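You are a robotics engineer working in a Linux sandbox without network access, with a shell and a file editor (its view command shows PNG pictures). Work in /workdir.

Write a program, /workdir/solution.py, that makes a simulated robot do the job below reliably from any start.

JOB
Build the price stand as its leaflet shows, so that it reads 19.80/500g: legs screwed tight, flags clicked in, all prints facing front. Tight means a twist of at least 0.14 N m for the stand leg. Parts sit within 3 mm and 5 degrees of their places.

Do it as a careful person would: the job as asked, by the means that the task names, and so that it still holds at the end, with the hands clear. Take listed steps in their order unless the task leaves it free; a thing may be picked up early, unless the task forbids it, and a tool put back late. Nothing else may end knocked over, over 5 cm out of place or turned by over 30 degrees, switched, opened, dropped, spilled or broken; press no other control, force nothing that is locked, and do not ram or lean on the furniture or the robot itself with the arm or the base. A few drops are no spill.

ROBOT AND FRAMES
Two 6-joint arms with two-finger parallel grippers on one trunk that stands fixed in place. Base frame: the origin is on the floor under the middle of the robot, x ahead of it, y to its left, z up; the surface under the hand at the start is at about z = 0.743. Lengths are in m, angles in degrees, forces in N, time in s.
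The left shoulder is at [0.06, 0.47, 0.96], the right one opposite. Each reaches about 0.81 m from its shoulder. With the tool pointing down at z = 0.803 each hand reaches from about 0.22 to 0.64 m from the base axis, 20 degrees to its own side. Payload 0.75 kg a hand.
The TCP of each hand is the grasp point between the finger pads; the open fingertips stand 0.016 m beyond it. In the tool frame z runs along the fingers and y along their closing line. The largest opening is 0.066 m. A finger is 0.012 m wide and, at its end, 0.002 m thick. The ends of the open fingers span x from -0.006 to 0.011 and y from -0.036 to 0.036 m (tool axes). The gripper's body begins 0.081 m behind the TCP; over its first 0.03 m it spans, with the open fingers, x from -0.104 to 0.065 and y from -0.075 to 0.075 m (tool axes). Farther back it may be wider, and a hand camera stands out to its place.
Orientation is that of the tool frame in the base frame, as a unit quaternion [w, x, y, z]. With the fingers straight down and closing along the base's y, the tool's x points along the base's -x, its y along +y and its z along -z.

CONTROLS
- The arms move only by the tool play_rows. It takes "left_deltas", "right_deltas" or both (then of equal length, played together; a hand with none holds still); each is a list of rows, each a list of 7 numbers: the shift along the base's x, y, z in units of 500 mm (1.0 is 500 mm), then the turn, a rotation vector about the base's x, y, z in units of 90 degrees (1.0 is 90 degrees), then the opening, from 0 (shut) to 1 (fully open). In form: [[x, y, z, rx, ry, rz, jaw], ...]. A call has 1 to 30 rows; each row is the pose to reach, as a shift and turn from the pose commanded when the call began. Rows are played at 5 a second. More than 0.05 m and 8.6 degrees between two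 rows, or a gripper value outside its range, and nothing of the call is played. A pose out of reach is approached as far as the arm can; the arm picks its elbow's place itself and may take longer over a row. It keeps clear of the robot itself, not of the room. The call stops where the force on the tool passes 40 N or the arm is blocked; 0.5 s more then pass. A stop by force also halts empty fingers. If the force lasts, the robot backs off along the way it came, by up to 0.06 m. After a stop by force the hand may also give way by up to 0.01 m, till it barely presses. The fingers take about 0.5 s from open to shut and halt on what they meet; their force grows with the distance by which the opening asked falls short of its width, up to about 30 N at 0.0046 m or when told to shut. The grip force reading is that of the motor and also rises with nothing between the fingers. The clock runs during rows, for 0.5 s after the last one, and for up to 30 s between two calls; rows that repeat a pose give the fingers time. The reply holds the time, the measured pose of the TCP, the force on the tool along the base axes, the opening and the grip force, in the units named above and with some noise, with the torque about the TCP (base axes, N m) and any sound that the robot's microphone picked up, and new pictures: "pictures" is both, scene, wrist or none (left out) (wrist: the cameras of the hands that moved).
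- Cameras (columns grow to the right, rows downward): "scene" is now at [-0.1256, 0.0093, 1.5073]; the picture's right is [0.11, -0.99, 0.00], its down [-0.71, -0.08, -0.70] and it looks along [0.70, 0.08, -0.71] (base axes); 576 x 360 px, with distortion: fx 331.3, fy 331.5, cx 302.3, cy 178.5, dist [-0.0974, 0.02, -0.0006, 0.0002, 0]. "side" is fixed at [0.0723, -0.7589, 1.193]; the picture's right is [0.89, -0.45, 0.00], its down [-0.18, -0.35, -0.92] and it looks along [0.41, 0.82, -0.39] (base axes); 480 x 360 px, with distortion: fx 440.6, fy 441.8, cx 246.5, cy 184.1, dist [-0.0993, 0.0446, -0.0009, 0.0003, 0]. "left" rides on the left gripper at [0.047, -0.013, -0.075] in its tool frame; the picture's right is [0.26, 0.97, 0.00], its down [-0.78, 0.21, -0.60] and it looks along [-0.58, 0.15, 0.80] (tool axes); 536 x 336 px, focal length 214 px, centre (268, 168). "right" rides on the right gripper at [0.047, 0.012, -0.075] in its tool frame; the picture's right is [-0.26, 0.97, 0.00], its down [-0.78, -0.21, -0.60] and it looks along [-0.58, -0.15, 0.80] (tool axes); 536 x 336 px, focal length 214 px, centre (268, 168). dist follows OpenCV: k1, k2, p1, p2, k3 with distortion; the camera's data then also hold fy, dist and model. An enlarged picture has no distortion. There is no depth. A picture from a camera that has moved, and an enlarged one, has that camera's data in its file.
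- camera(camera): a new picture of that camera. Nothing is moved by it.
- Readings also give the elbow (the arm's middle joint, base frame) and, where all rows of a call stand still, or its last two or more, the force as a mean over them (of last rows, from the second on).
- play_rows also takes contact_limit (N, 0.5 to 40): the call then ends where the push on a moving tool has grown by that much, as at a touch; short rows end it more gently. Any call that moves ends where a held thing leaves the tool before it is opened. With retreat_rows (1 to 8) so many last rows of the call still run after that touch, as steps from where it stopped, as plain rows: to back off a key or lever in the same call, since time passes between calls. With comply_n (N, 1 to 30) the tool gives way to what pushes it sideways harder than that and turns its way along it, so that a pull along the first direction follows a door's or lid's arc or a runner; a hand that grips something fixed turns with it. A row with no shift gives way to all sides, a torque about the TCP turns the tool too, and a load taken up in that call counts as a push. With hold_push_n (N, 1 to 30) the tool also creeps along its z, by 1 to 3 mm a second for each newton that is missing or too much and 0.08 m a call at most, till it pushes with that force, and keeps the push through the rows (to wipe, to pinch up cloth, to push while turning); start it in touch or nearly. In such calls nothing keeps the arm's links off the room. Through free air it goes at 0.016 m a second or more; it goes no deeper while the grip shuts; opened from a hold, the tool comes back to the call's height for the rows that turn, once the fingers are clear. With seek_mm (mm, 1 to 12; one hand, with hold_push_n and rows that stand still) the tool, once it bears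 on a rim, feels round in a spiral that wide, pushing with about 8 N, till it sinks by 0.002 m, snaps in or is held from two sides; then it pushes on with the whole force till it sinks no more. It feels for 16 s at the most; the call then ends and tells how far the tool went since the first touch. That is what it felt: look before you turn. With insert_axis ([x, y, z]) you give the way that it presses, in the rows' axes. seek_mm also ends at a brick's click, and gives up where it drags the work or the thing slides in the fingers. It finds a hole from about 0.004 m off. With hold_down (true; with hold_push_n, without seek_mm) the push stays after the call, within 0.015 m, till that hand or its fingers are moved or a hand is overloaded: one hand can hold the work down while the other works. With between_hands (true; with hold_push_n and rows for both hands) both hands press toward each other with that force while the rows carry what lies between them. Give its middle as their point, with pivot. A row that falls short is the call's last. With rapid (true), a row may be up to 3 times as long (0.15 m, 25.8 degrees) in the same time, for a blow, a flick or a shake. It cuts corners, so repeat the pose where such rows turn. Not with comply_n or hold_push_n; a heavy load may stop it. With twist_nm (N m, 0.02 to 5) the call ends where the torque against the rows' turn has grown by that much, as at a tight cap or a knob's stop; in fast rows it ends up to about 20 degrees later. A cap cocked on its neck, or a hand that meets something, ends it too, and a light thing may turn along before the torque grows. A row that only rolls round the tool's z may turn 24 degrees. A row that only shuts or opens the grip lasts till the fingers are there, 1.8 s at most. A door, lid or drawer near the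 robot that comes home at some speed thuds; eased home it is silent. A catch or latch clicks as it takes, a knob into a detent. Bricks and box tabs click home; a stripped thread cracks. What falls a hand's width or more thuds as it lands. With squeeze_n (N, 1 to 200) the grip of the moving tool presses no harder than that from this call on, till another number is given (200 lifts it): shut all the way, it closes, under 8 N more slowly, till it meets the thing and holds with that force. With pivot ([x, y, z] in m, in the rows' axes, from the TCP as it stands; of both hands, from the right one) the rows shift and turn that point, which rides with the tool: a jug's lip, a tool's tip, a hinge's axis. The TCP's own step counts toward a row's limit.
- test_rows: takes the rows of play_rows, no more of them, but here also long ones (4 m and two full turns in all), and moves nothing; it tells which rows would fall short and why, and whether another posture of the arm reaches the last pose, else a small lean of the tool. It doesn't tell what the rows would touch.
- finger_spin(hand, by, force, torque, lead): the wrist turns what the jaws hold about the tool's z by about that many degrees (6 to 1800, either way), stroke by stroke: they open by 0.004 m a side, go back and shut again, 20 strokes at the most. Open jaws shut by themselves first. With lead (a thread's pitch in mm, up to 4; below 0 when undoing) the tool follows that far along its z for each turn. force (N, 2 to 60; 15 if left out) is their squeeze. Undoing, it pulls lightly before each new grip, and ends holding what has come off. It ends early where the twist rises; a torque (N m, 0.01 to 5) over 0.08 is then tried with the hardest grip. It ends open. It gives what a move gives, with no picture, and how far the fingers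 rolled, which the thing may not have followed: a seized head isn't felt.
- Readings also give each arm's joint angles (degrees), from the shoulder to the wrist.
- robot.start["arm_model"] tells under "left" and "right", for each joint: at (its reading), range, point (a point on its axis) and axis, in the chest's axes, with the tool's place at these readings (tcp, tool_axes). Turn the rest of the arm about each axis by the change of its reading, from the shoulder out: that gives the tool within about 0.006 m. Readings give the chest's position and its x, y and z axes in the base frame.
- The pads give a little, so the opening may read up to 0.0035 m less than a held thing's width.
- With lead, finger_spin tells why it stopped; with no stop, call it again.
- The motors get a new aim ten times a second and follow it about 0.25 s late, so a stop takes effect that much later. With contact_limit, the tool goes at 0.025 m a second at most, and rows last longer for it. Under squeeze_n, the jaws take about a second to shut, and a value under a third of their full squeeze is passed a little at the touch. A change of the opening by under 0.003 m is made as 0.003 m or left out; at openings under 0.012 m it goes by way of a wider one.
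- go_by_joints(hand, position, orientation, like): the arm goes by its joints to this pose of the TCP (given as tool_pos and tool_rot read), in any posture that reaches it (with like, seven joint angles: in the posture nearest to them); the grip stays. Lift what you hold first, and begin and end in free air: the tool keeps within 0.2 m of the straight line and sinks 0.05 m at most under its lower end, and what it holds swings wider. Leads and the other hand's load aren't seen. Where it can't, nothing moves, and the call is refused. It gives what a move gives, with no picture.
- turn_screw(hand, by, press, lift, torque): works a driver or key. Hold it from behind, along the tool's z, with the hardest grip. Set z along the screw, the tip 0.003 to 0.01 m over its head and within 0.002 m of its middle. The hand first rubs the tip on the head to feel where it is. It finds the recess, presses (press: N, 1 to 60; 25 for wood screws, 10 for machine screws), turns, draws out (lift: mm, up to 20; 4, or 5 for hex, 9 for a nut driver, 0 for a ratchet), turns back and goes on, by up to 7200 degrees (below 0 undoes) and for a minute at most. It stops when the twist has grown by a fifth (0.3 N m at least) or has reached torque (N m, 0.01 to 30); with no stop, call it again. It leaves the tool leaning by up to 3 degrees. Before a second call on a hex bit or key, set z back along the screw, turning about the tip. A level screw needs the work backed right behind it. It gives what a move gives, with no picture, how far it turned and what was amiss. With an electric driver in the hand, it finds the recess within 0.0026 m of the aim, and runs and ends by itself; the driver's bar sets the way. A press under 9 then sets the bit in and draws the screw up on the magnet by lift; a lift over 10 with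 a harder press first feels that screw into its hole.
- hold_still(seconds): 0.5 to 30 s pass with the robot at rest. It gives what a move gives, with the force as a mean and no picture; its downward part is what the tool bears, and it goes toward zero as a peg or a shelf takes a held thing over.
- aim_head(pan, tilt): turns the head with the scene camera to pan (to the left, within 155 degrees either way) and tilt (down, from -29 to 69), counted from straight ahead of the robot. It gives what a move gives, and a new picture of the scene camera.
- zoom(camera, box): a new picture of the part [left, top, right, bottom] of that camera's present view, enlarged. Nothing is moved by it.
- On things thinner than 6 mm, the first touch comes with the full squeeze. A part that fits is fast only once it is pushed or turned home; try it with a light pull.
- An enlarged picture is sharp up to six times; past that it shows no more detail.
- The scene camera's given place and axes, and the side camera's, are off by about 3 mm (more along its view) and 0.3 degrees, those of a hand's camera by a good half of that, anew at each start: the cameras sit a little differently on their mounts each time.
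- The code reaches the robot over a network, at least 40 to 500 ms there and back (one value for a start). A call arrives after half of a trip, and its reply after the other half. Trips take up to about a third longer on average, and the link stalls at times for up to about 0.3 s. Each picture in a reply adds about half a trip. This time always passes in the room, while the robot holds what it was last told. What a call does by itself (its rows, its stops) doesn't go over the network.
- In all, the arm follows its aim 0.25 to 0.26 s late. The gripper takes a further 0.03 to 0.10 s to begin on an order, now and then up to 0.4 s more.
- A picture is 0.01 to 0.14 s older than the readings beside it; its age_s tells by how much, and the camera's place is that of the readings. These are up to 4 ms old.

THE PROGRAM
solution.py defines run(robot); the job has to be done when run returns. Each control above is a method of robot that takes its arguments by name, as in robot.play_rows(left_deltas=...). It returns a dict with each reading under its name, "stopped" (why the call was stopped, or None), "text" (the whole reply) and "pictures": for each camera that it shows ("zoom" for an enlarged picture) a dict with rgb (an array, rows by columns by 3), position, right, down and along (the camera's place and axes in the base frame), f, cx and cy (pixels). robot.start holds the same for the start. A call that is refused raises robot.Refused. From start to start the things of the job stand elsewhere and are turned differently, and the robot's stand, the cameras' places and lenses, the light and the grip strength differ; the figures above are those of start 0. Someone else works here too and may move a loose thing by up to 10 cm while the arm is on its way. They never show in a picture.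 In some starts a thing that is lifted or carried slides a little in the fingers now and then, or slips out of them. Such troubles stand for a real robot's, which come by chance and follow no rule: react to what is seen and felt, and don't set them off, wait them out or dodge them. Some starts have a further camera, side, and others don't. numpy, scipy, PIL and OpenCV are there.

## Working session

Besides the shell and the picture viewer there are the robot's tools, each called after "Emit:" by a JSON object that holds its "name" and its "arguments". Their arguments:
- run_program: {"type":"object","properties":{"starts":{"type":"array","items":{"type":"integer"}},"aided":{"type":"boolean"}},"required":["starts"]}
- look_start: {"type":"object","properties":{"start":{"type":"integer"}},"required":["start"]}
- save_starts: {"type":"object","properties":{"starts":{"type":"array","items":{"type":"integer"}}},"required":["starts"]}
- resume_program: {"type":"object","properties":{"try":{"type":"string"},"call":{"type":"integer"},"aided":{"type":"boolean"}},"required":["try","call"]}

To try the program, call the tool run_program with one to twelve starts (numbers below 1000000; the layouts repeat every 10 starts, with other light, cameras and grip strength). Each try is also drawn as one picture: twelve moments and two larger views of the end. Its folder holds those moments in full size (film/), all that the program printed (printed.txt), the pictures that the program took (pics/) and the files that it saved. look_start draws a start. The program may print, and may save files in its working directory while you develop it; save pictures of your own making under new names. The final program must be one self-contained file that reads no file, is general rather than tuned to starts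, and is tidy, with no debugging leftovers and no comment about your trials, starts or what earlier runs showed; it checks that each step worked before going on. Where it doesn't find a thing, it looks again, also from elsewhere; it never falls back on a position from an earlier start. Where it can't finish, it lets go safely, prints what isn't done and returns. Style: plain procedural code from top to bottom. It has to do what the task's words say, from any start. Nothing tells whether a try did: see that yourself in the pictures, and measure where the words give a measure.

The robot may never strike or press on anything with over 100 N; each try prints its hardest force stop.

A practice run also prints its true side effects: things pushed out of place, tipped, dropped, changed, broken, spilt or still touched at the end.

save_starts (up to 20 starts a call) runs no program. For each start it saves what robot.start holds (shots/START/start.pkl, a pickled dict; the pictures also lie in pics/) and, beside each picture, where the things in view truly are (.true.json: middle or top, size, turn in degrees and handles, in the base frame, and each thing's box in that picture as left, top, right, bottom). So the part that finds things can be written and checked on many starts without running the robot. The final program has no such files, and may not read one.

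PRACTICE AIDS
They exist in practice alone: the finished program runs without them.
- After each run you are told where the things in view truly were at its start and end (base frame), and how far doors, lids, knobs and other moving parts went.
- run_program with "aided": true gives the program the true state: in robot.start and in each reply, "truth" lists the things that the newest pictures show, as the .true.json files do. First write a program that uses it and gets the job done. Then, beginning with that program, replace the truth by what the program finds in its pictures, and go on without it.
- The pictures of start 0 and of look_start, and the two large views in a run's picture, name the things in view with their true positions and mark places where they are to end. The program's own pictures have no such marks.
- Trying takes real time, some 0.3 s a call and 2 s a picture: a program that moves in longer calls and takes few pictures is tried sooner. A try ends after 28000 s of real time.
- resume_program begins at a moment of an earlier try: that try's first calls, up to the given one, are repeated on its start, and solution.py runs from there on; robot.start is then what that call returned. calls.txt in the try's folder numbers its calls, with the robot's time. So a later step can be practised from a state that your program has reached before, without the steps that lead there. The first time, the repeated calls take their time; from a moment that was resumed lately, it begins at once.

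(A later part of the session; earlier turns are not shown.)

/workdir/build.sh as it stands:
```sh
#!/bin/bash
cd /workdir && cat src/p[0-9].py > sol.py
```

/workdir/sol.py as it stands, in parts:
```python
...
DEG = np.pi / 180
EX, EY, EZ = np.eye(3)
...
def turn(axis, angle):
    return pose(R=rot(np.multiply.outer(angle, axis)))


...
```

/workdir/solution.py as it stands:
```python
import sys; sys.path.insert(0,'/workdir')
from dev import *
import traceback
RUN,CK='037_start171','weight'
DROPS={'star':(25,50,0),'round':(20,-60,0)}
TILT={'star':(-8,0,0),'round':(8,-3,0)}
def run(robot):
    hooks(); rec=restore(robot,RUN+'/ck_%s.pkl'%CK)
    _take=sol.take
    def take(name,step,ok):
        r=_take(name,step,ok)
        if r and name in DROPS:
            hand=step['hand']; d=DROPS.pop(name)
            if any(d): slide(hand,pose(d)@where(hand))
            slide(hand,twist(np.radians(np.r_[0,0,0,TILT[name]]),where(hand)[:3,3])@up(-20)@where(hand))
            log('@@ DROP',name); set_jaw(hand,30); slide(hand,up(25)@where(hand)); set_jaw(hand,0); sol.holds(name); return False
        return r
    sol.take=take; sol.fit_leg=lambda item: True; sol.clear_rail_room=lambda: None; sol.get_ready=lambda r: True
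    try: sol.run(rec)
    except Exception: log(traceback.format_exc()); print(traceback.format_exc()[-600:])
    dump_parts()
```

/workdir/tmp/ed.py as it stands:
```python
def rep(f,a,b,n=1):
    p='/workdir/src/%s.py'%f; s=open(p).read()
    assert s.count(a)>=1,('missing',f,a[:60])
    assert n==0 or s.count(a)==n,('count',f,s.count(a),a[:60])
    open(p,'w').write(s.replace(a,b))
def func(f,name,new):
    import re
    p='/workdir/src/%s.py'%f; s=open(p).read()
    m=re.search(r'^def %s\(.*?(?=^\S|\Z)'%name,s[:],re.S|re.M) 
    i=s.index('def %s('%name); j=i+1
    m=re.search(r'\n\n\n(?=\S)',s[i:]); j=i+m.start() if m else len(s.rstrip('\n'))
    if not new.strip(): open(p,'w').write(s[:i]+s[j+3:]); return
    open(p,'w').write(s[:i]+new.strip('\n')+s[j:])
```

```bash
cd /workdir && cat src/p6.py
```

```text
# ---------------------------------------------------------------------------- looking round

SEARCH_ORDER = (["card"], ["star"], ["round"], ["rail"], ["foot"], ["tile44", "tile30", "tile16"],
                ["leg"])
# Points for a hand's camera to look at, each with the directions to look from.
VANTAGES = (((0, 170, 0), ((-0.1, 0.1, 1), (-0.4, 0.3, 1))),
            ((0, -170, 0), ((-0.1, -0.1, 1), (-0.4, -0.3, 1))),
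            ((190, 0, 0), ((0.1, 0.3, 1), (0, 0.6, 1), (0, 0, 1), (-0.2, 0.9, 1))),
            ((190, 0, 0), ((0.1, -0.3, 1), (0, -0.6, 1), (-0.2, -0.9, 1))),
            ((0, 0, 0), ((0.3, 0.5, 1), (0.3, -0.5, 1), (0, 0.7, 1), (0, -0.7, 1))),
            ((-120, 0, 0), ((0.3, 0, 1), (0, 0, 1))),
            ((100, 290, 0), ((0, 0, 1), (-0.3, 0, 1))), ((100, -290, 0), ((0, 0, 1), (-0.3, 0, 1))))


def round_about(point, radius):
    return point + radius * np.vstack([np.eye(3), -np.eye(3)])


def look(camera, points, most=6.0, last=None):
    return track_all(snap(camera, box_round(camera, points, most)), last)


def inspect(name, hand):
    """Looks at a part with the head and a hand. False if they show that it is not there."""
    points = round_about(middle(name), shape_of(name)["radius"] + 12)
    looks = [look(camera, points, 4, name) for camera in ("scene", hand + " camera")]
    return max((supports[name] for supports in looks if name in supports), default=1) > 0.55


def aim_head(point):
    """Turns the head to a point that is given in the robot's base frame."""
    way = point - 1000 * np.array(state["lens"]["scene"]["position"])
    reply = note(state["robot"].aim_head(pan=float(np.arctan2(way[1], way[0]) / DEG),
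                                         tilt=float(np.arctan2(-way[2], np.hypot(*way[:2])) / DEG)))
    note_fixed_camera("scene", reply["pictures"]["scene"])


def find_board(near):
    """Looks for the board round a point of the base frame and ties the robot's base to it."""
    before = where("base")
    add_node("base", "board", np.eye(4))
    aim_head(near)
    view = snap("scene", (0, 0) + state["lens"]["scene"]["rgb"].shape[1::-1])
    edges = SHAPES["board"]["edges"]
    edges = edges[(edges[:, 8] > 0.9) & (edges[:, 2] < 13)][::30]

    def score(d, cov):
        T = pose(d[:, :3], rot(d[:, 3:]))
        on, along = (project(view, apply(T, edges[:, :3] + k * edges[:, 3:6]))[0] for k in (0, 1))
        return edge_agreement(view, on, unit(along - on), 2.0 if cov is None else 1.0).mean(1)

    grid = np.meshgrid(np.arange(-135, 180, 9), np.arange(-270, 270, 9), 0, 0, 0,
                       np.arange(-15, 16, 2.5))
    grid = np.reshape(grid, (6, -1)).T * LOOSE + np.r_[near, 0, 0, 0]
    scores = np.concatenate([score(d, None) for d in np.array_split(grid, 20)])
    cov = np.diag((LOOSE * (6, 6, 6, 0, 0, 1.2)) ** 2)
    tries = np.array([search(score, grid[k], cov, 4, 100) for k in np.argsort(-scores)[:12]])
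    d = tries[score(tries, cov).argmax()]
    add_node("base", "board", inv(pose(d[:3], rot(d[3:]))))
    loosen("base", LOOSE * (8, 8, 4, 0.05, 0.05, 1), np.eye(4))
    view["balls"] = robot_balls()
    fit = track(view, "board")
    if not fit or fit["support"] < 0.6:
        nodes["base"]["T"] = before
        return False
    for x in (-90, 90):
        for y in (-140, 140):
            track(snap("scene", box_round("scene", round_about(np.array([x, y, 0]), 130))), "board")
    return True


def look_from(point, directions, distance=290):
    """Takes a free hand's camera to where it sees a point clear of its fingers."""
    options, boxes = [], obstacles()
    for hand in (hand for hand in HANDS if not arms[hand]["held"]):
        for k, direction in enumerate(unit(np.array(directions, float))):
            across = unit(np.cross(direction, (0.3, 1, 0.1)))
            axes = np.c_[across, np.cross(across, direction), -direction]
            eye = pose(point + distance * direction, axes)
            eyes = eye @ turn(EZ, np.arange(0, 360, 15) * DEG) @ turn(EX, -14 * DEG)
            tools = eyes @ inv(nodes[hand + " camera"]["T"])
            q = joints_at(hand, tools)
            fine = joint_room(q) > 3 * DEG
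            if fine.any():
                room = clearance(hand, q[fine], tool_balls(hand, 10), boxes, False)
                effort = np.abs(q[fine] - arms[hand]["q"]).sum(1) / 8
                cost = k + effort - SIDE[hand] * point[1] / 200
                options += [(c, hand, T) for c, T, r in zip(cost, tools[fine], room) if r > 25]
    for _, hand, T in sorted(options, key=lambda option: option[0])[:4]:
        make_room(hand)
        arms[hand]["jaw"] = 0.0
        if travel(hand, T):
            return hand + " camera"
    return None


def all_in_place():
    """Looks over the board and its loose parts with the head, and marks those that have gone."""
    view = snap("scene", box_round("scene", WORK_AREA))
    fit = track(view, "board")
    if fit and fit["count"] > 100 and fit["support"] < 0.5:
        state["search"] = True
        return False
    for name in [name for name in parts if known(name) and not held(name)
                 and (parent_of(name) == "board" or name == "rail")]:
        still = np.diag((0.3 * SLIDING) ** 2)
        fit = fit_edges([view], printed_shape(name), where(name), middle(name), still,
                        screens(name))
        if fit and fit["support"] < 0.7:
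            if look("scene", corners(name), 5, name).get(name, 1) < 0.5:
                lose(name)
    return not state["search"]


def lose(name):
    """Notes that a part is not where it was thought to be, and has to be looked for."""
    if held(name):
        arms[parent_of(name)]["held"] = None
        drop_part(name)
    else:
        parts[name]["lost"] = True
    state["search"] = True


def survey(least=0):
    """Looks for all missing parts: with the head, and then with the hands from other places."""
    for hand in HANDS:
        park(hand)
    fit = track(snap("scene", box_round("scene", WORK_AREA)), "board")
    if not fit or fit["support"] < 0.6:
        find_board(inv(where("base"))[:3, 3])
    all_in_place()
    views = [("scene", WORK_AREA.mean(0), WORK_AREA)] * any(map(missing, COUNTS))
    for k in range(len(VANTAGES) + 1):
        for camera, point, region in views:
            view = snap(camera, box_round(camera, region))
            track_all(view)
            for kinds in SEARCH_ORDER:
                find_in(view, kinds, point)
        if k == len(VANTAGES) or (k >= least and not any(map(missing, COUNTS))):
            break
        point = np.array(VANTAGES[k][0], float)
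        camera = look_from(point, VANTAGES[k][1])
        views = [(camera, point, round_about(point, 170))] * bool(camera)
    state["search"] = False


# ---------------------------------------------------------------------------- taking and putting

def holds(name):
    """Tells whether a part is still between the fingers, and gives it up for lost if not."""
    opening = arms[parent_of(name)]["opening"]
    if opening < max(parts[name]["width"] - 6, 1.5):
        lose(name)
    return name in parts


def shut_on(name, hand, width, grasp, square):
    """Shuts the fingers. A part that they meet swings from the grasp's angle to the square one."""
    arm, shift = arms[hand], (inv(where(hand)) @ where(name) @ grasp)[:3, 3] * (1, 0, 1)
    set_jaw(hand, 0)
    if not max(width - 4.5, 1.5) < arm["opening"] < width + 6:
        set_jaw(hand, width + 2 * FINGER_GAP + 4)
        lose(name)
        return False
    part = parts[name]
    part.update({"width": width, "came from": (parent_of(name), nodes[name]["T"], part["seated"])})
    put_part(name, part["kind"], where(hand) @ pose(shift) @ inv(square),
             LOOSE * (1.5, 0.6, 1.5, 2, 4, 2), hand, where(hand) @ pose(FINGERTIP))
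    arm.update(held=name, aim=None)
    return True


def grip(name, step, still_right=lambda: True):
    """Brings a hand's fingers round a part, looking on the way, and shuts them on it."""
    hand, arm, start = step["hand"], arms[step["hand"]], where(name)
    grasp, square = inv(start) @ step["tool"], inv(start) @ step["square"]

    def tool(back):
        return where(name) @ grasp @ up(-back)

    def still_good():
        if not inspect(name, hand):
            lose(name)
        if not known(name) or not still_right() or angle(inv(start) @ where(name)) > 1:
            return False
        way, balls = joints_at(hand, tool(np.array([0, 8, 16, 30]))), tool_balls(hand, arm["jaw"])
        return (joint_room(way).min() > -3 * DEG
                and clearance(hand, way, balls, obstacles([name]), False).min() > -1.5)

    def move_to(back):
        return advance(hand, tool(back)) and still_good()

    def correct(back, tolerance):
        return miss_of(hand, tool(back)) < tolerance or move_to(back)

    parts[name]["failed grasps"].append((hand, step["tool"]))
    make_room(hand)
    arm["jaw"] = min(step["width"] + 2 * FINGER_GAP, FULL_OPENING)
    if not travel(hand, tool(BACK_OFF)) or not all_in_place():
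        return False
    if (still_good() and correct(BACK_OFF, 4.5) and move_to(16) and correct(16, 4.5)
            and move_to(0) and correct(0, 1.4)
            and shut_on(name, hand, step["width"], grasp, square)):
        return True
    slide(hand, where(hand) @ up((inv(where(hand)) @ step["tool"])[2, 3] - BACK_OFF), 8)
    return False


def take(name, step, still_right):
    """Grips a part and lifts it; a part that does not come is let go again."""
    hand = step["hand"]
    if not grip(name, step, still_right):
        return False
    start = where(hand)
    slide(hand, up(LIFT) @ start)
    if not holds(name):
        return False
    if where(hand)[2, 3] < start[2, 3] + LIFT / 2:
        slide(hand, start, free=False)
        let_go(name, *parts[name]["came from"])
        return False
    parts[name]["failed grasps"] = []
    inspect(name, hand)
    return True


def best_alike(name, goal):
    """Of the poses that are as good as the goal, the one that suits the holding hand best."""
    hand, options = parent_of(name), alike(parts[name]["kind"], goal)
    widths, leeway = np.outer((parts[name]["width"], HELD_LEEWAY), np.ones(len(options)))
    costs = stance_costs(hand, options @ inv(nodes[name]["T"]), widths, leeway, obstacles([name]))
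    return options[costs.argmin()]


def guard_rail(hand):
    """Holds shut fingers just over the end tile on a hand's own side, so that the rail cannot tip
    off its legs when the other hand pushes on its far end."""
    tile, angles = part_for("yuan" if hand == "left" else "weight"), np.arange(-60, 61, 10) * DEG
    leans = pose(R=rot([(x, y, 0) for x in angles for y in angles]))[:, None]
    ways = (leans @ turn(EY, np.pi) @ turn(EZ, np.arange(0, 360, 30) * DEG)).reshape(-1, 4, 4)
    spot = pose((POCKET_X, 100 * SIDE[hand], RAIL_TOP - POCKET_DEPTH + 56 + GUARD_GAP))
    ways = spot @ up(5 * np.abs(ways[:, 2, 0])) @ ways @ pose(-FINGERTIP)
    shut, leeway = np.outer((-2 * FINGER_GAP, 0), np.ones(len(ways)))
    costs = stance_costs(hand, where("rail") @ ways, shut, leeway, obstacles([tile]))
    way, arms[hand]["jaw"] = ways[costs.argmin()], 0.0
    if np.isfinite(costs.min()) and travel(hand, where("rail") @ way @ up(-BACK_OFF)):
        for back in (16, 0):
            look(hand + " camera", round_about(apply(where("rail"), spot[:3, 3]), 70), 4)
            slide(hand, where("rail") @ way @ up(-back))


def put(name, parent, place, depth):
    """Lowers the held part into its place, which lies so deep under a rim, and lets it go."""
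    hand, end = parent_of(name), shape_of(name)["corners"][::2]
    parts[name]["failed places"].append(where(parent) @ place)
    place = inv(where(parent)) @ best_alike(name, where(parent) @ place)

    def tool(height):
        return where(parent) @ up(height) @ place @ inv(nodes[name]["T"])

    def offset():
        return (apply(inv(where(parent)) @ where(name), end) - apply(place, end)).mean(0)

    def watch():
        """Looks how the part lies in the fingers and over its place. False if it is gone."""
        if name not in parts or not holds(name):
            return False
        loosen(name, LOOSE * (0.2, 0, 0.2, 0, 0.4, 0), where(hand) @ pose(FINGERTIP))
        spot = apply(where(parent) @ up(depth) @ place, end)
        points = np.vstack([round_about(spot.mean(0), 35), spot, corners(name)])
        for camera in ("scene", hand + " camera"):
            look(camera, points, 5, name)
        return True

    def lower(height, reach):
        """Goes down to a height over the place, and feels round if something bears the part."""
        slide(hand, tool(height), 3, free=False)
        if depth and holds(name) and offset()[2] > max(height + 3.5, 3.5):
            turns, radii = np.arange(18) * np.pi / 4, np.r_[np.linspace(0.5, reach, 16), 1, 0]
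            ring = pose(np.c_[radii * np.cos(turns), radii * np.sin(turns), 0 * radii])
            postures = trimmed(hand, ring @ tool(offset()[2] - 5))
            if joint_room(postures).min() > -4 * DEG:
                follow(hand, postures, free=False)
            if parent != "board":
                loosen("foot", 0.5 * SLIDING)
        return name in parts and holds(name) and offset()[2] < max(height + 4, 4)

    make_room(hand)
    arrived = travel(hand, tool(depth + 20))
    if not holds(name) or not arrived or not all_in_place() or not watch():
        return False
    if parent == "rail" and SIDE[hand] * place[1, 3] > HOLE_Y - 5 and not arms[OTHER[hand]]["held"]:
        guard_rail(OTHER[hand])
    for attempt in range(6 if depth else 2):
        for k in range(3):
            if not slide(hand, tool(depth + 3), 5, hop=5 * (k + attempt > 0)) or not watch():
                return False
            if np.hypot(*offset()[:2]) < (0.9 if depth else 3):
                break
        stages = (depth - 7, -3) if depth else (-2,)
        down = all(lower(height, 2 + attempt / 3) for height in stages)
        if not watch():
            slide(hand, where(hand) @ up(-BACK_OFF), 8)
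            return False
        if down and offset()[2] < 4:
            parts[name]["failed places"] = []
            let_go(name, parent, place, depth > 0)
            return True
    slide(hand, tool(depth + 20))
    return False


def let_go(name, parent, place, seated):
    """Stops pushing, opens the fingers and backs off; then looks whether the part has stayed."""
    hand, arm = parent_of(name), arms[parent_of(name)]
    send({hand: [command_for(hand, stance(hand))]})
    pin_down(name, parent, place, seated)
    if parent != "board":
        loosen("foot", 0.3 * SLIDING)
    arm["held"] = None
    set_jaw(hand, parts[name]["width"] + 2 * FINGER_GAP + 12 * (name == "card"))
    slide(hand, where(hand) @ up(-BACK_OFF), 8)
    if not inspect(name, hand):
        lose(name)


def put_back(name):
    """For want of a better place, puts a part where it came from, or else down right below."""
    hand, (parent, place, seated) = parent_of(name), parts[name]["came from"]
    end = heel(parts[name]["kind"], where(parent) @ place)[:3, 3]
    depth = max(terrain(end[None], [parent])[0] - end[2], 6) if seated else 0
    for _ in range(3):
        if held(name) and state["search"]:
            survey()
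        if held(name):
            put(name, parent, place, depth)
    if held(name):
        ends, others = corners(name), [other for other in parts if not held(other)]
        points = np.vstack([ends, (ends[:, None] + ends).reshape(-1, 3) / 2])
        slide(hand, up((terrain(points, others) - points[:, 2]).max()) @ where(hand), 4, free=False)
        let_go(name, "board", where(name), False)


# ---------------------------------------------------------------------------- screwing
# The twist that is read includes the wrist's own friction, so it has to lie well over the
# 0.14 N m asked for. A leg is run down by its shaft; its wide flange lets the fingers twist harder.

TIGHT_TWIST, SCREW_PUSH, SCREW_GAP = 0.24, 4.0, 12.0
SHAFT, FLANGE = dict(height=38, width=18, step=7.5), dict(height=11, width=28, step=2.5)


def stroke_options(name, axis, hold):
    """The longest clockwise stroke about a leg: its hand and tool poses about the leg's axis."""
    boxes, best = obstacles([name]), (0, None, None)
    yaws = turn(EZ, -np.arange(0, 720, hold["step"]) * DEG)
    for hand in HANDS:
        balls = tool_balls(hand, hold["width"] + SCREW_GAP)
        for tilt in (0, -7, 7, -14, 14, -22, 22, -30, 30):
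            tools = yaws @ up(hold["height"]) @ turn(EY, (180 + tilt) * DEG)
            tools = tools @ pose(-FINGERTIP + 5 * EZ)
            q = joints_at(hand, axis @ tools)
            fine = joint_room(q) > 2 * DEG
            if fine.any():
                fine[fine] = clearance(hand, q[fine], balls, boxes, False) > 2.5
            first = 0
            for k in range(1, len(q)):
                if not (fine[k] and fine[k - 1] and np.abs(q[k] - q[k - 1]).max() < 15 * DEG):
                    first = k
                worth = min(k - first, 32) / (1 + abs(tilt) / 12)
                if worth > best[0] and k - first > 8:
                    best = (worth, hand, tools[first:k + 1])
    return best[1:]


def stroke(hand, tools, **options):
    """Turns a hand through these poses while it pushes down. Tells whether it was stopped."""
    postures = trimmed(hand, tools)
    if joint_room(postures).min() < -4 * DEG:
        return True
    commands = commands_along(hand, postures, -SCREW_PUSH * EZ)
    arms[hand]["aim"] = None
    return bool(send({hand: commands + commands[-1:]}, **options))


def tighten(hand, axis):
    """Turns on by small steps. Returns the greatest twist that the hand has kept up, in N m."""
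    most = 0
    for _ in range(5):
        stroke(hand, (axis @ turn(EZ, -3.5 * DEG) @ inv(axis) @ where(hand))[None])
        replies = [note(state["robot"].hold_still(seconds=0.5)) for _ in range(2)]
        moment = np.mean([reply[hand + "_moment"] for reply in replies], 0)
        most = max(most, -moment @ links(hand, arms[hand]["q"])[6][:3, 2])
        if most > TIGHT_TWIST + 0.02:
            break
    return most


def wind(name, stud, hold):
    """Turns a leg, stroke by stroke, till it sits on the foot. Returns the twist that it bore."""
    def axis():
        return pose(apply(where("foot"), (0, stud, FOOT_TOP + 1)))

    hand, tools = stroke_options(name, axis(), hold)
    if hand is None:
        return 0
    arm, opening, turned, most, seated = arms[hand], hold["width"] + SCREW_GAP, 0, 0, False
    make_room(hand)
    arm["jaw"] = opening
    if not travel(hand, axis() @ tools[0] @ up(-BACK_OFF)) or not all_in_place():
        return 0
    if inspect(name, hand):
        slide(hand, axis() @ tools[0] @ up(-16))
    while not seated and turned < 2200:
        if not inspect(name, hand):
            lose(name)
        if not known(name) or not slide(hand, axis() @ tools[0]):
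            break
        set_jaw(hand, 0)
        if not -5 < arm["opening"] - hold["width"] < 3:
            set_jaw(hand, opening)
            lose(name)
            break
        stopped = stroke(hand, axis() @ tools[1:], twist_nm=0.09)
        most = tighten(hand, axis()) if stopped else 0
        k = angle(inv(axis() @ tools) @ where(hand)).argmin()
        turned += max(k * hold["step"], 150)
        set_jaw(hand, opening)
        loosen(name, LOOSE * (0.1, 0.1, 1.2, 0.3, 0.3, 0))
        loosen("foot", 1.5 * SLIDING)
        if stopped:
            inspect(name, hand)
        height = nodes[name]["T"][2, 3] - FOOT_TOP
        seated = most > 0.11 and height < 2.2
        postures = trimmed(hand, axis() @ tools[k::-1])
        if not seated and (joint_room(postures).min() < -4 * DEG or not follow(hand, postures)):
            break
    slide(hand, where(hand) @ up(-BACK_OFF - 15), 8)
    return most * seated


def screw(name, stud):
    return any(known(name) and wind(name, stud, hold) > TIGHT_TWIST
               for hold in (SHAFT, FLANGE, FLANGE))


# ---------------------------------------------------------------------------- clicking the flags in

def click_flags():
    """Pushes both flags down at once, since a push on one end alone would tip the rail."""
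    def height(name):
        return (inv(where("rail")) @ where(name))[2, 3]

    flags = dict(zip(HANDS, ("star", "round") if where("rail")[1, 1] > 0 else ("round", "star")))
    knocks, pushed = state["knocks"], False
    for h, (hand, name) in enumerate(flags.items()):
        place = where("rail") @ PLACES[name][1]
        costs, tools, _ = grasp_costs(GRASPS[name], place, obstacles([name]))
        k = costs[h].argmin()
        tool = where(name) @ inv(place) @ tools[h, k]
        step = dict(hand=hand, tool=tool, square=tool, width=GRASPS[name]["width"][k])
        if not np.isfinite(costs[h, k]) or not grip(name, step):
            break
        upright = pose((0, PLACES[name][1][1, 3], height(name)))
        slide(hand, where("rail") @ upright @ inv(nodes[name]["T"]), 3, free=False)
    else:
        postures, pushed = {hand: arms[hand]["q"] for hand in HANDS}, True
        for force in range(6, 63, 4):
            if (state["snaps"] < 2 or force < 20) and state["knocks"] < knocks + 3:
                send({hand: [command_for(hand, q, 0, -force * EZ)] * 2
                      for hand, q in postures.items()})
        send({hand: [command_for(hand, arms[hand]["q"])] * 2 for hand in HANDS})
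    for name in flags.values():
        if held(name) and holds(name):
            look("scene", corners(name), 5, name)
            if height(name) < RAIL_TOP + 7:
                let_go(name, "rail", up(-1) @ PLACES[name][1], True)
    down = all(known(name) and height(name) < RAIL_TOP + 1 for name in flags.values())
    return pushed and (state["snaps"] >= 2 or down)


# ---------------------------------------------------------------------------- the card's lean

MOST_LEAN = 1.6


def card_lean():
    """Looks afresh how far the card's middle is behind the middle of its slot."""
    pin_down("card", "rail", PLACES["card"][1], True)
    if look("scene", round_about(middle("card"), 130), 5, "card").get("card", 0) < 0.55:
        lose("card")
    return apply(inv(where("rail")), middle("card"))[0] - SLOT_X


def straighten_card():
    """The card can lean in its slot. Fingers that nearly shut round its top stand it upright;
    if it tips over again as they open, they try a little farther to the other side."""
    place = where("rail") @ PLACES["card"][1]
    costs, tools, _ = grasp_costs(GRASPS["card"], place, obstacles(["card"]))
    h, k = np.unravel_index(costs.argmin(), costs.shape)
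    hand, grasp = HANDS[h], inv(where("rail")) @ tools[h, k]
    make_room(hand)
    arms[hand]["jaw"] = 32.0
    if not np.isfinite(costs[h, k]) or not travel(hand, tools[h, k] @ up(-BACK_OFF)):
        return
    if all(inspect("card", hand) and slide(hand, where("rail") @ grasp @ up(-back))
           for back in (22, 0)):
        shift = 0
        for opening in (16, 11):
            set_jaw(hand, opening)
        for _ in range(8):
            for opening in (6.5, 11):
                set_jaw(hand, opening)
                note(state["robot"].hold_still(seconds=1))
            lean = card_lean()
            if not 0.6 < abs(lean) < 4:
                break
            shift -= 0.5 * np.sign(lean)
            slide(hand, where("rail") @ pose(shift * EX) @ grasp, 1)
        set_jaw(hand, 32)
    slide(hand, where("rail") @ grasp @ up(-BACK_OFF), 8)


def stand_card_upright():
    for _ in range(4):
        if not is_seated("card") or abs(card_lean()) < MOST_LEAN:
            return is_seated("card")
        straighten_card()
    return is_seated("card") and abs(card_lean()) < MOST_LEAN
```

```bash
cd /workdir/tmp && python3 - <<'E'
from ed import rep
rep('p5','''    flag = (0, 92, 25, 55, 85)
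    tilts = {"leg": (0, 96.6), "foot": (0,), "rail": (0, 90), "card": (0, 90, 20, 45, 70),
             "star": flag, "round": flag}.get(kind, (0, 90, 25, 45, 65))
''','''    tilts = {"leg": (0, 96.6), "foot": (0,), "rail": (0, 90), "card": (0, 90, 20, 45, 70),
             "star": (0, 92), "round": (0, 92)}.get(kind, (0, 90, 25, 45, 65))
''')
rep('p5','''    ways += [(turn(EX, tilt * DEG), "leaning", 360) for tilt in (25, 55, 75) if tilts is flag]
''','')
E
cd /workdir && ./build.sh && diff tmp/solution_run032.py sol.py; time ./py tmp/q9.py
```

```text
1472a1473
> LEAST_MARK = {"card": 1.15, "star": 1.42, "round": 1.42}
1550,1551c1551,1552
<     tilts = {"leg": (0, 96.6), "foot": (0,), "rail": (0, 90), "card": (90, 70, 45),
<              "star": (92,), "round": (92,)}.get(kind, (0, 90, 25, 45, 65))
---
>     tilts = {"leg": (0, 96.6), "foot": (0,), "rail": (0, 90), "card": (0, 90, 20, 45, 70),
>              "star": (0, 92), "round": (0, 92)}.get(kind, (0, 90, 25, 45, 65))
1716,1717c1717,1718
<         if best and best["fit"]["support"] > 0.65 and best["mark"] > 1.25 and (
<                 best["outline"] > 0.85 or not best["kind"].startswith("tile")):
---
>         if (best and best["fit"]["support"] > 0.65 and best["mark"] > LEAST_MARK.get(kind, 1.25)
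>                 and (best["outline"] > 0.85 or not best["kind"].startswith("tile"))):
2370c2371
<             if (state["snaps"] < 2 or force < 20) and state["knocks"] < knocks + 2:
---
>             if (state["snaps"] < 2 or force < 20) and state["knocks"] < knocks + 3:
144 card lea 1.08 -> boa s0.78 o0.77 m1.37 | star boa 1.53 -> boa s0.93 o1.52 m1.90 | round boa 1.79 -> boa s0.94 o1.67 m1.98
145 card lea 1.05 -> boa s0.99 o0.81 m1.59 | star boa 1.57 -> boa s0.94 o1.58 m1.93 | round boa 1.82 -> boa s0.93 o1.63 m1.95
149 card lea 1.11 -> boa s1.00 o0.85 m1.62 | star boa 1.58 -> boa s0.94 o1.56 m1.91 | round boa 1.83 -> boa s0.95 o1.63 m1.96
150 card lea 1.07 -> boa s0.99 o0.74 m1.55 | star boa 1.58 -> boa s0.94 o1.54 m1.92 | round boa 1.76 -> boa s0.95 o1.64 m1.97
153 card lea 1.11 -> boa s0.99 o0.85 m1.62 | star boa 1.62 -> boa s0.96 o1.58 m1.95 | round boa 1.85 -> boa s0.97 o1.65 m1.99
156 card boa 1.14 -> boa s0.97 o0.82 m1.58 | star boa 1.62 -> boa s0.95 o1.58 m1.94 | round boa 1.86 -> boa s0.95 o1.71 m2.01
158 card lea 1.08 -> boa s1.00 o0.75 m1.57 | star boa 1.56 -> boa s0.96 o1.55 m1.94 | round boa 1.78 -> boa s0.95 o1.59 m1.95
168 card boa 1.07 -> boa s1.00 o0.76 m1.58 | star boa 1.57 -> boa s0.94 o1.55 m1.91 | round boa 1.68 -> boa s0.95 o1.59 m1.94
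161 card lea 1.13 -> boa s0.99 o0.75 m1.57 | star boa 1.61 -> boa s0.96 o1.60 m1.96 | round boa 1.70 -> boa s0.96 o1.64 m1.98
162 card lea 1.07 -> boa s0.98 o0.69 m1.53 | star boa 1.55 -> boa s0.94 o1.52 m1.90 | round boa 1.81 -> boa s0.94 o1.69 m1.98
163 card lea 1.08 -> boa s1.00 o0.69 m1.54 | star boa 1.59 -> boa s0.95 o1.43 m1.87 | round boa 1.79 -> boa s0.95 o1.63 m1.96
164 card lea 1.18 -> boa s0.99 o0.80 m1.59 | star boa 1.55 -> boa s0.92 o1.49 m1.87 | round boa 1.84 -> boa s0.95 o1.64 m1.98
165 card lea 1.21 -> boa s0.98 o0.77 m1.56 | star boa 1.59 -> boa s0.95 o1.56 m1.93 | round boa 1.79 -> boa s0.95 o1.61 m1.96
166 card lea 1.20 -> boa s0.98 o0.89 m1.62 | star boa 1.63 -> boa s0.96 o1.58 m1.95 | round boa 1.81 -> boa s0.98 o1.63 m1.99
169 card lea 1.09 -> boa s1.00 o0.77 m1.58 | star boa 1.57 -> boa s0.93 o1.52 m1.89 | round boa 1.83 -> boa s0.94 o1.64 m1.96
178 card lea 1.04 -> boa s0.76 o0.66 m1.29 | star boa 1.56 -> boa s0.93 o1.55 m1.91 | round boa 1.69 -> boa s0.95 o1.60 m1.95
167 card lea 1.14 -> boa s0.99 o0.81 m1.60 | star boa 1.59 -> boa s0.95 o1.57 m1.93 | round boa 1.80 -> boa s0.93 o1.65 m1.95
170 card lea 1.17 -> boa s0.99 o0.82 m1.60 | star boa 1.59 -> boa s0.94 o1.57 m1.93 | round boa 1.85 -> boa s0.96 o1.71 m2.02
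171 card lea 1.23 -> boa s0.99 o0.88 m1.63 | star boa 1.63 -> boa s0.96 o1.59 m1.95 | round boa 1.82 -> boa s0.94 o1.64 m1.96
173 card boa 1.08 -> boa s0.96 o0.69 m1.50 | star boa 1.55 -> boa s0.94 o1.55 m1.91 | round boa 1.82 -> boa s0.94 o1.66 m1.97
175 card lea 1.03 -> boa s0.84 o0.67 m1.37 | star boa 1.56 -> boa s0.95 o1.56 m1.93 | round boa 1.80 -> boa s0.96 o1.62 m1.97
176 card lea 1.13 -> boa s0.98 o0.68 m1.52 | star boa 1.61 -> boa s0.95 o1.58 m1.94 | round boa 1.76 -> boa s0.96 o1.59 m1.96
188 card boa 1.26 -> boa s1.00 o0.94 m1.67 | star boa 1.58 -> boa s0.94 o1.58 m1.93 | round boa 1.80 -> boa s0.95 o1.59 m1.95
198 card lea 1.05 -> boa s0.86 o0.65 m1.38 | star boa 1.51 -> boa s0.94 o1.52 m1.90 | round boa 1.79 -> boa s0.95 o1.60 m1.95
real	1m44.764s
user	1m46.010s
sys	0m3.562s
```

```bash
cd /workdir && ./build.sh && cp sol.py solution.py && awk 'length>100' solution.py | wc -l && python3 -m pyflakes solution.py 2>&1 | head; ./py tmp/d7.py 30 2>&1 | tail -5; head -60 solution.py; df -h /workdir | tail -1
```

```text
0
python3.13: No module named pyflakes
scene {} missing ['tile30'] weak ['card/boa 0.99/0.75/1.57', 'leg/lyi 0.93/0.78/1.58', 'leg/lyi 0.86/0.62/1.38']
left camera {'card': np.float64(0.72)} missing ['tile30'] weak []
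right camera {} missing ['tile30'] weak []
left camera {} missing [] weak []
30 yuan:0/0/25 one:0/0/3 nine:0/1/8 point:0/0/16 eight:0/0/1 zero:1/1/5 weight:0/0/6 three:0/0/12 five:0/0/12 seven:0/0/23 32s
"""Builds the price stand of the leaflet so that it reads 19.80/500g.

Lengths are in mm. Poses are 4 x 4 matrices in the frame of the work board: its origin is the
middle of the board's top, x points away from the robot, y to the left and z up.
"""
import cv2
import numpy as np
from scipy.optimize import linear_sum_assignment
from scipy.spatial.transform import Rotation

DEG = np.pi / 180
EX, EY, EZ = np.eye(3)
HANDS = ("left", "right")
OTHER = {"left": "right", "right": "left"}
SIDE = {"left": 1, "right": -1}
rng = np.random.default_rng(0)


# ---------------------------------------------------------------------------- poses

def unit(v):
    return v / np.maximum(np.linalg.norm(v, axis=-1, keepdims=True), 1e-12)


def rot(v):
    v = np.array(v, float)
    return Rotation.from_rotvec(v.reshape(-1, 3)).as_matrix().reshape(v.shape[:-1] + (3, 3))


def rotvec(R):
    return Rotation.from_matrix(R.reshape(-1, 3, 3)).as_rotvec().reshape(R.shape[:-2] + (3,))


def pose(p=(0, 0, 0), R=np.eye(3)):
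    p = np.asarray(p, float)
    T = np.zeros(np.broadcast_shapes(p.shape[:-1], R.shape[:-2]) + (4, 4))
    T[..., :3, :3], T[..., :3, 3], T[..., 3, 3] = R, p, 1
    return T


def turn(axis, angle):
    return pose(R=rot(np.multiply.outer(angle, axis)))


def up(height):
    return pose(np.multiply.outer(height, EZ))


def inv(T):
    R = np.swapaxes(T[..., :3, :3], -1, -2)
    return pose(-(R @ T[..., :3, 3:])[..., 0], R)


def apply(T, points):
    points = np.asarray(points, float)
    shift = T[..., :3, 3] if points.ndim == 1 else T[..., None, :3, 3]
    return points @ np.swapaxes(T[..., :3, :3], -1, -2) + shift


def twist(d, centre=np.zeros(3)):
/dev/vda        252G   21G   61G  26% /
```

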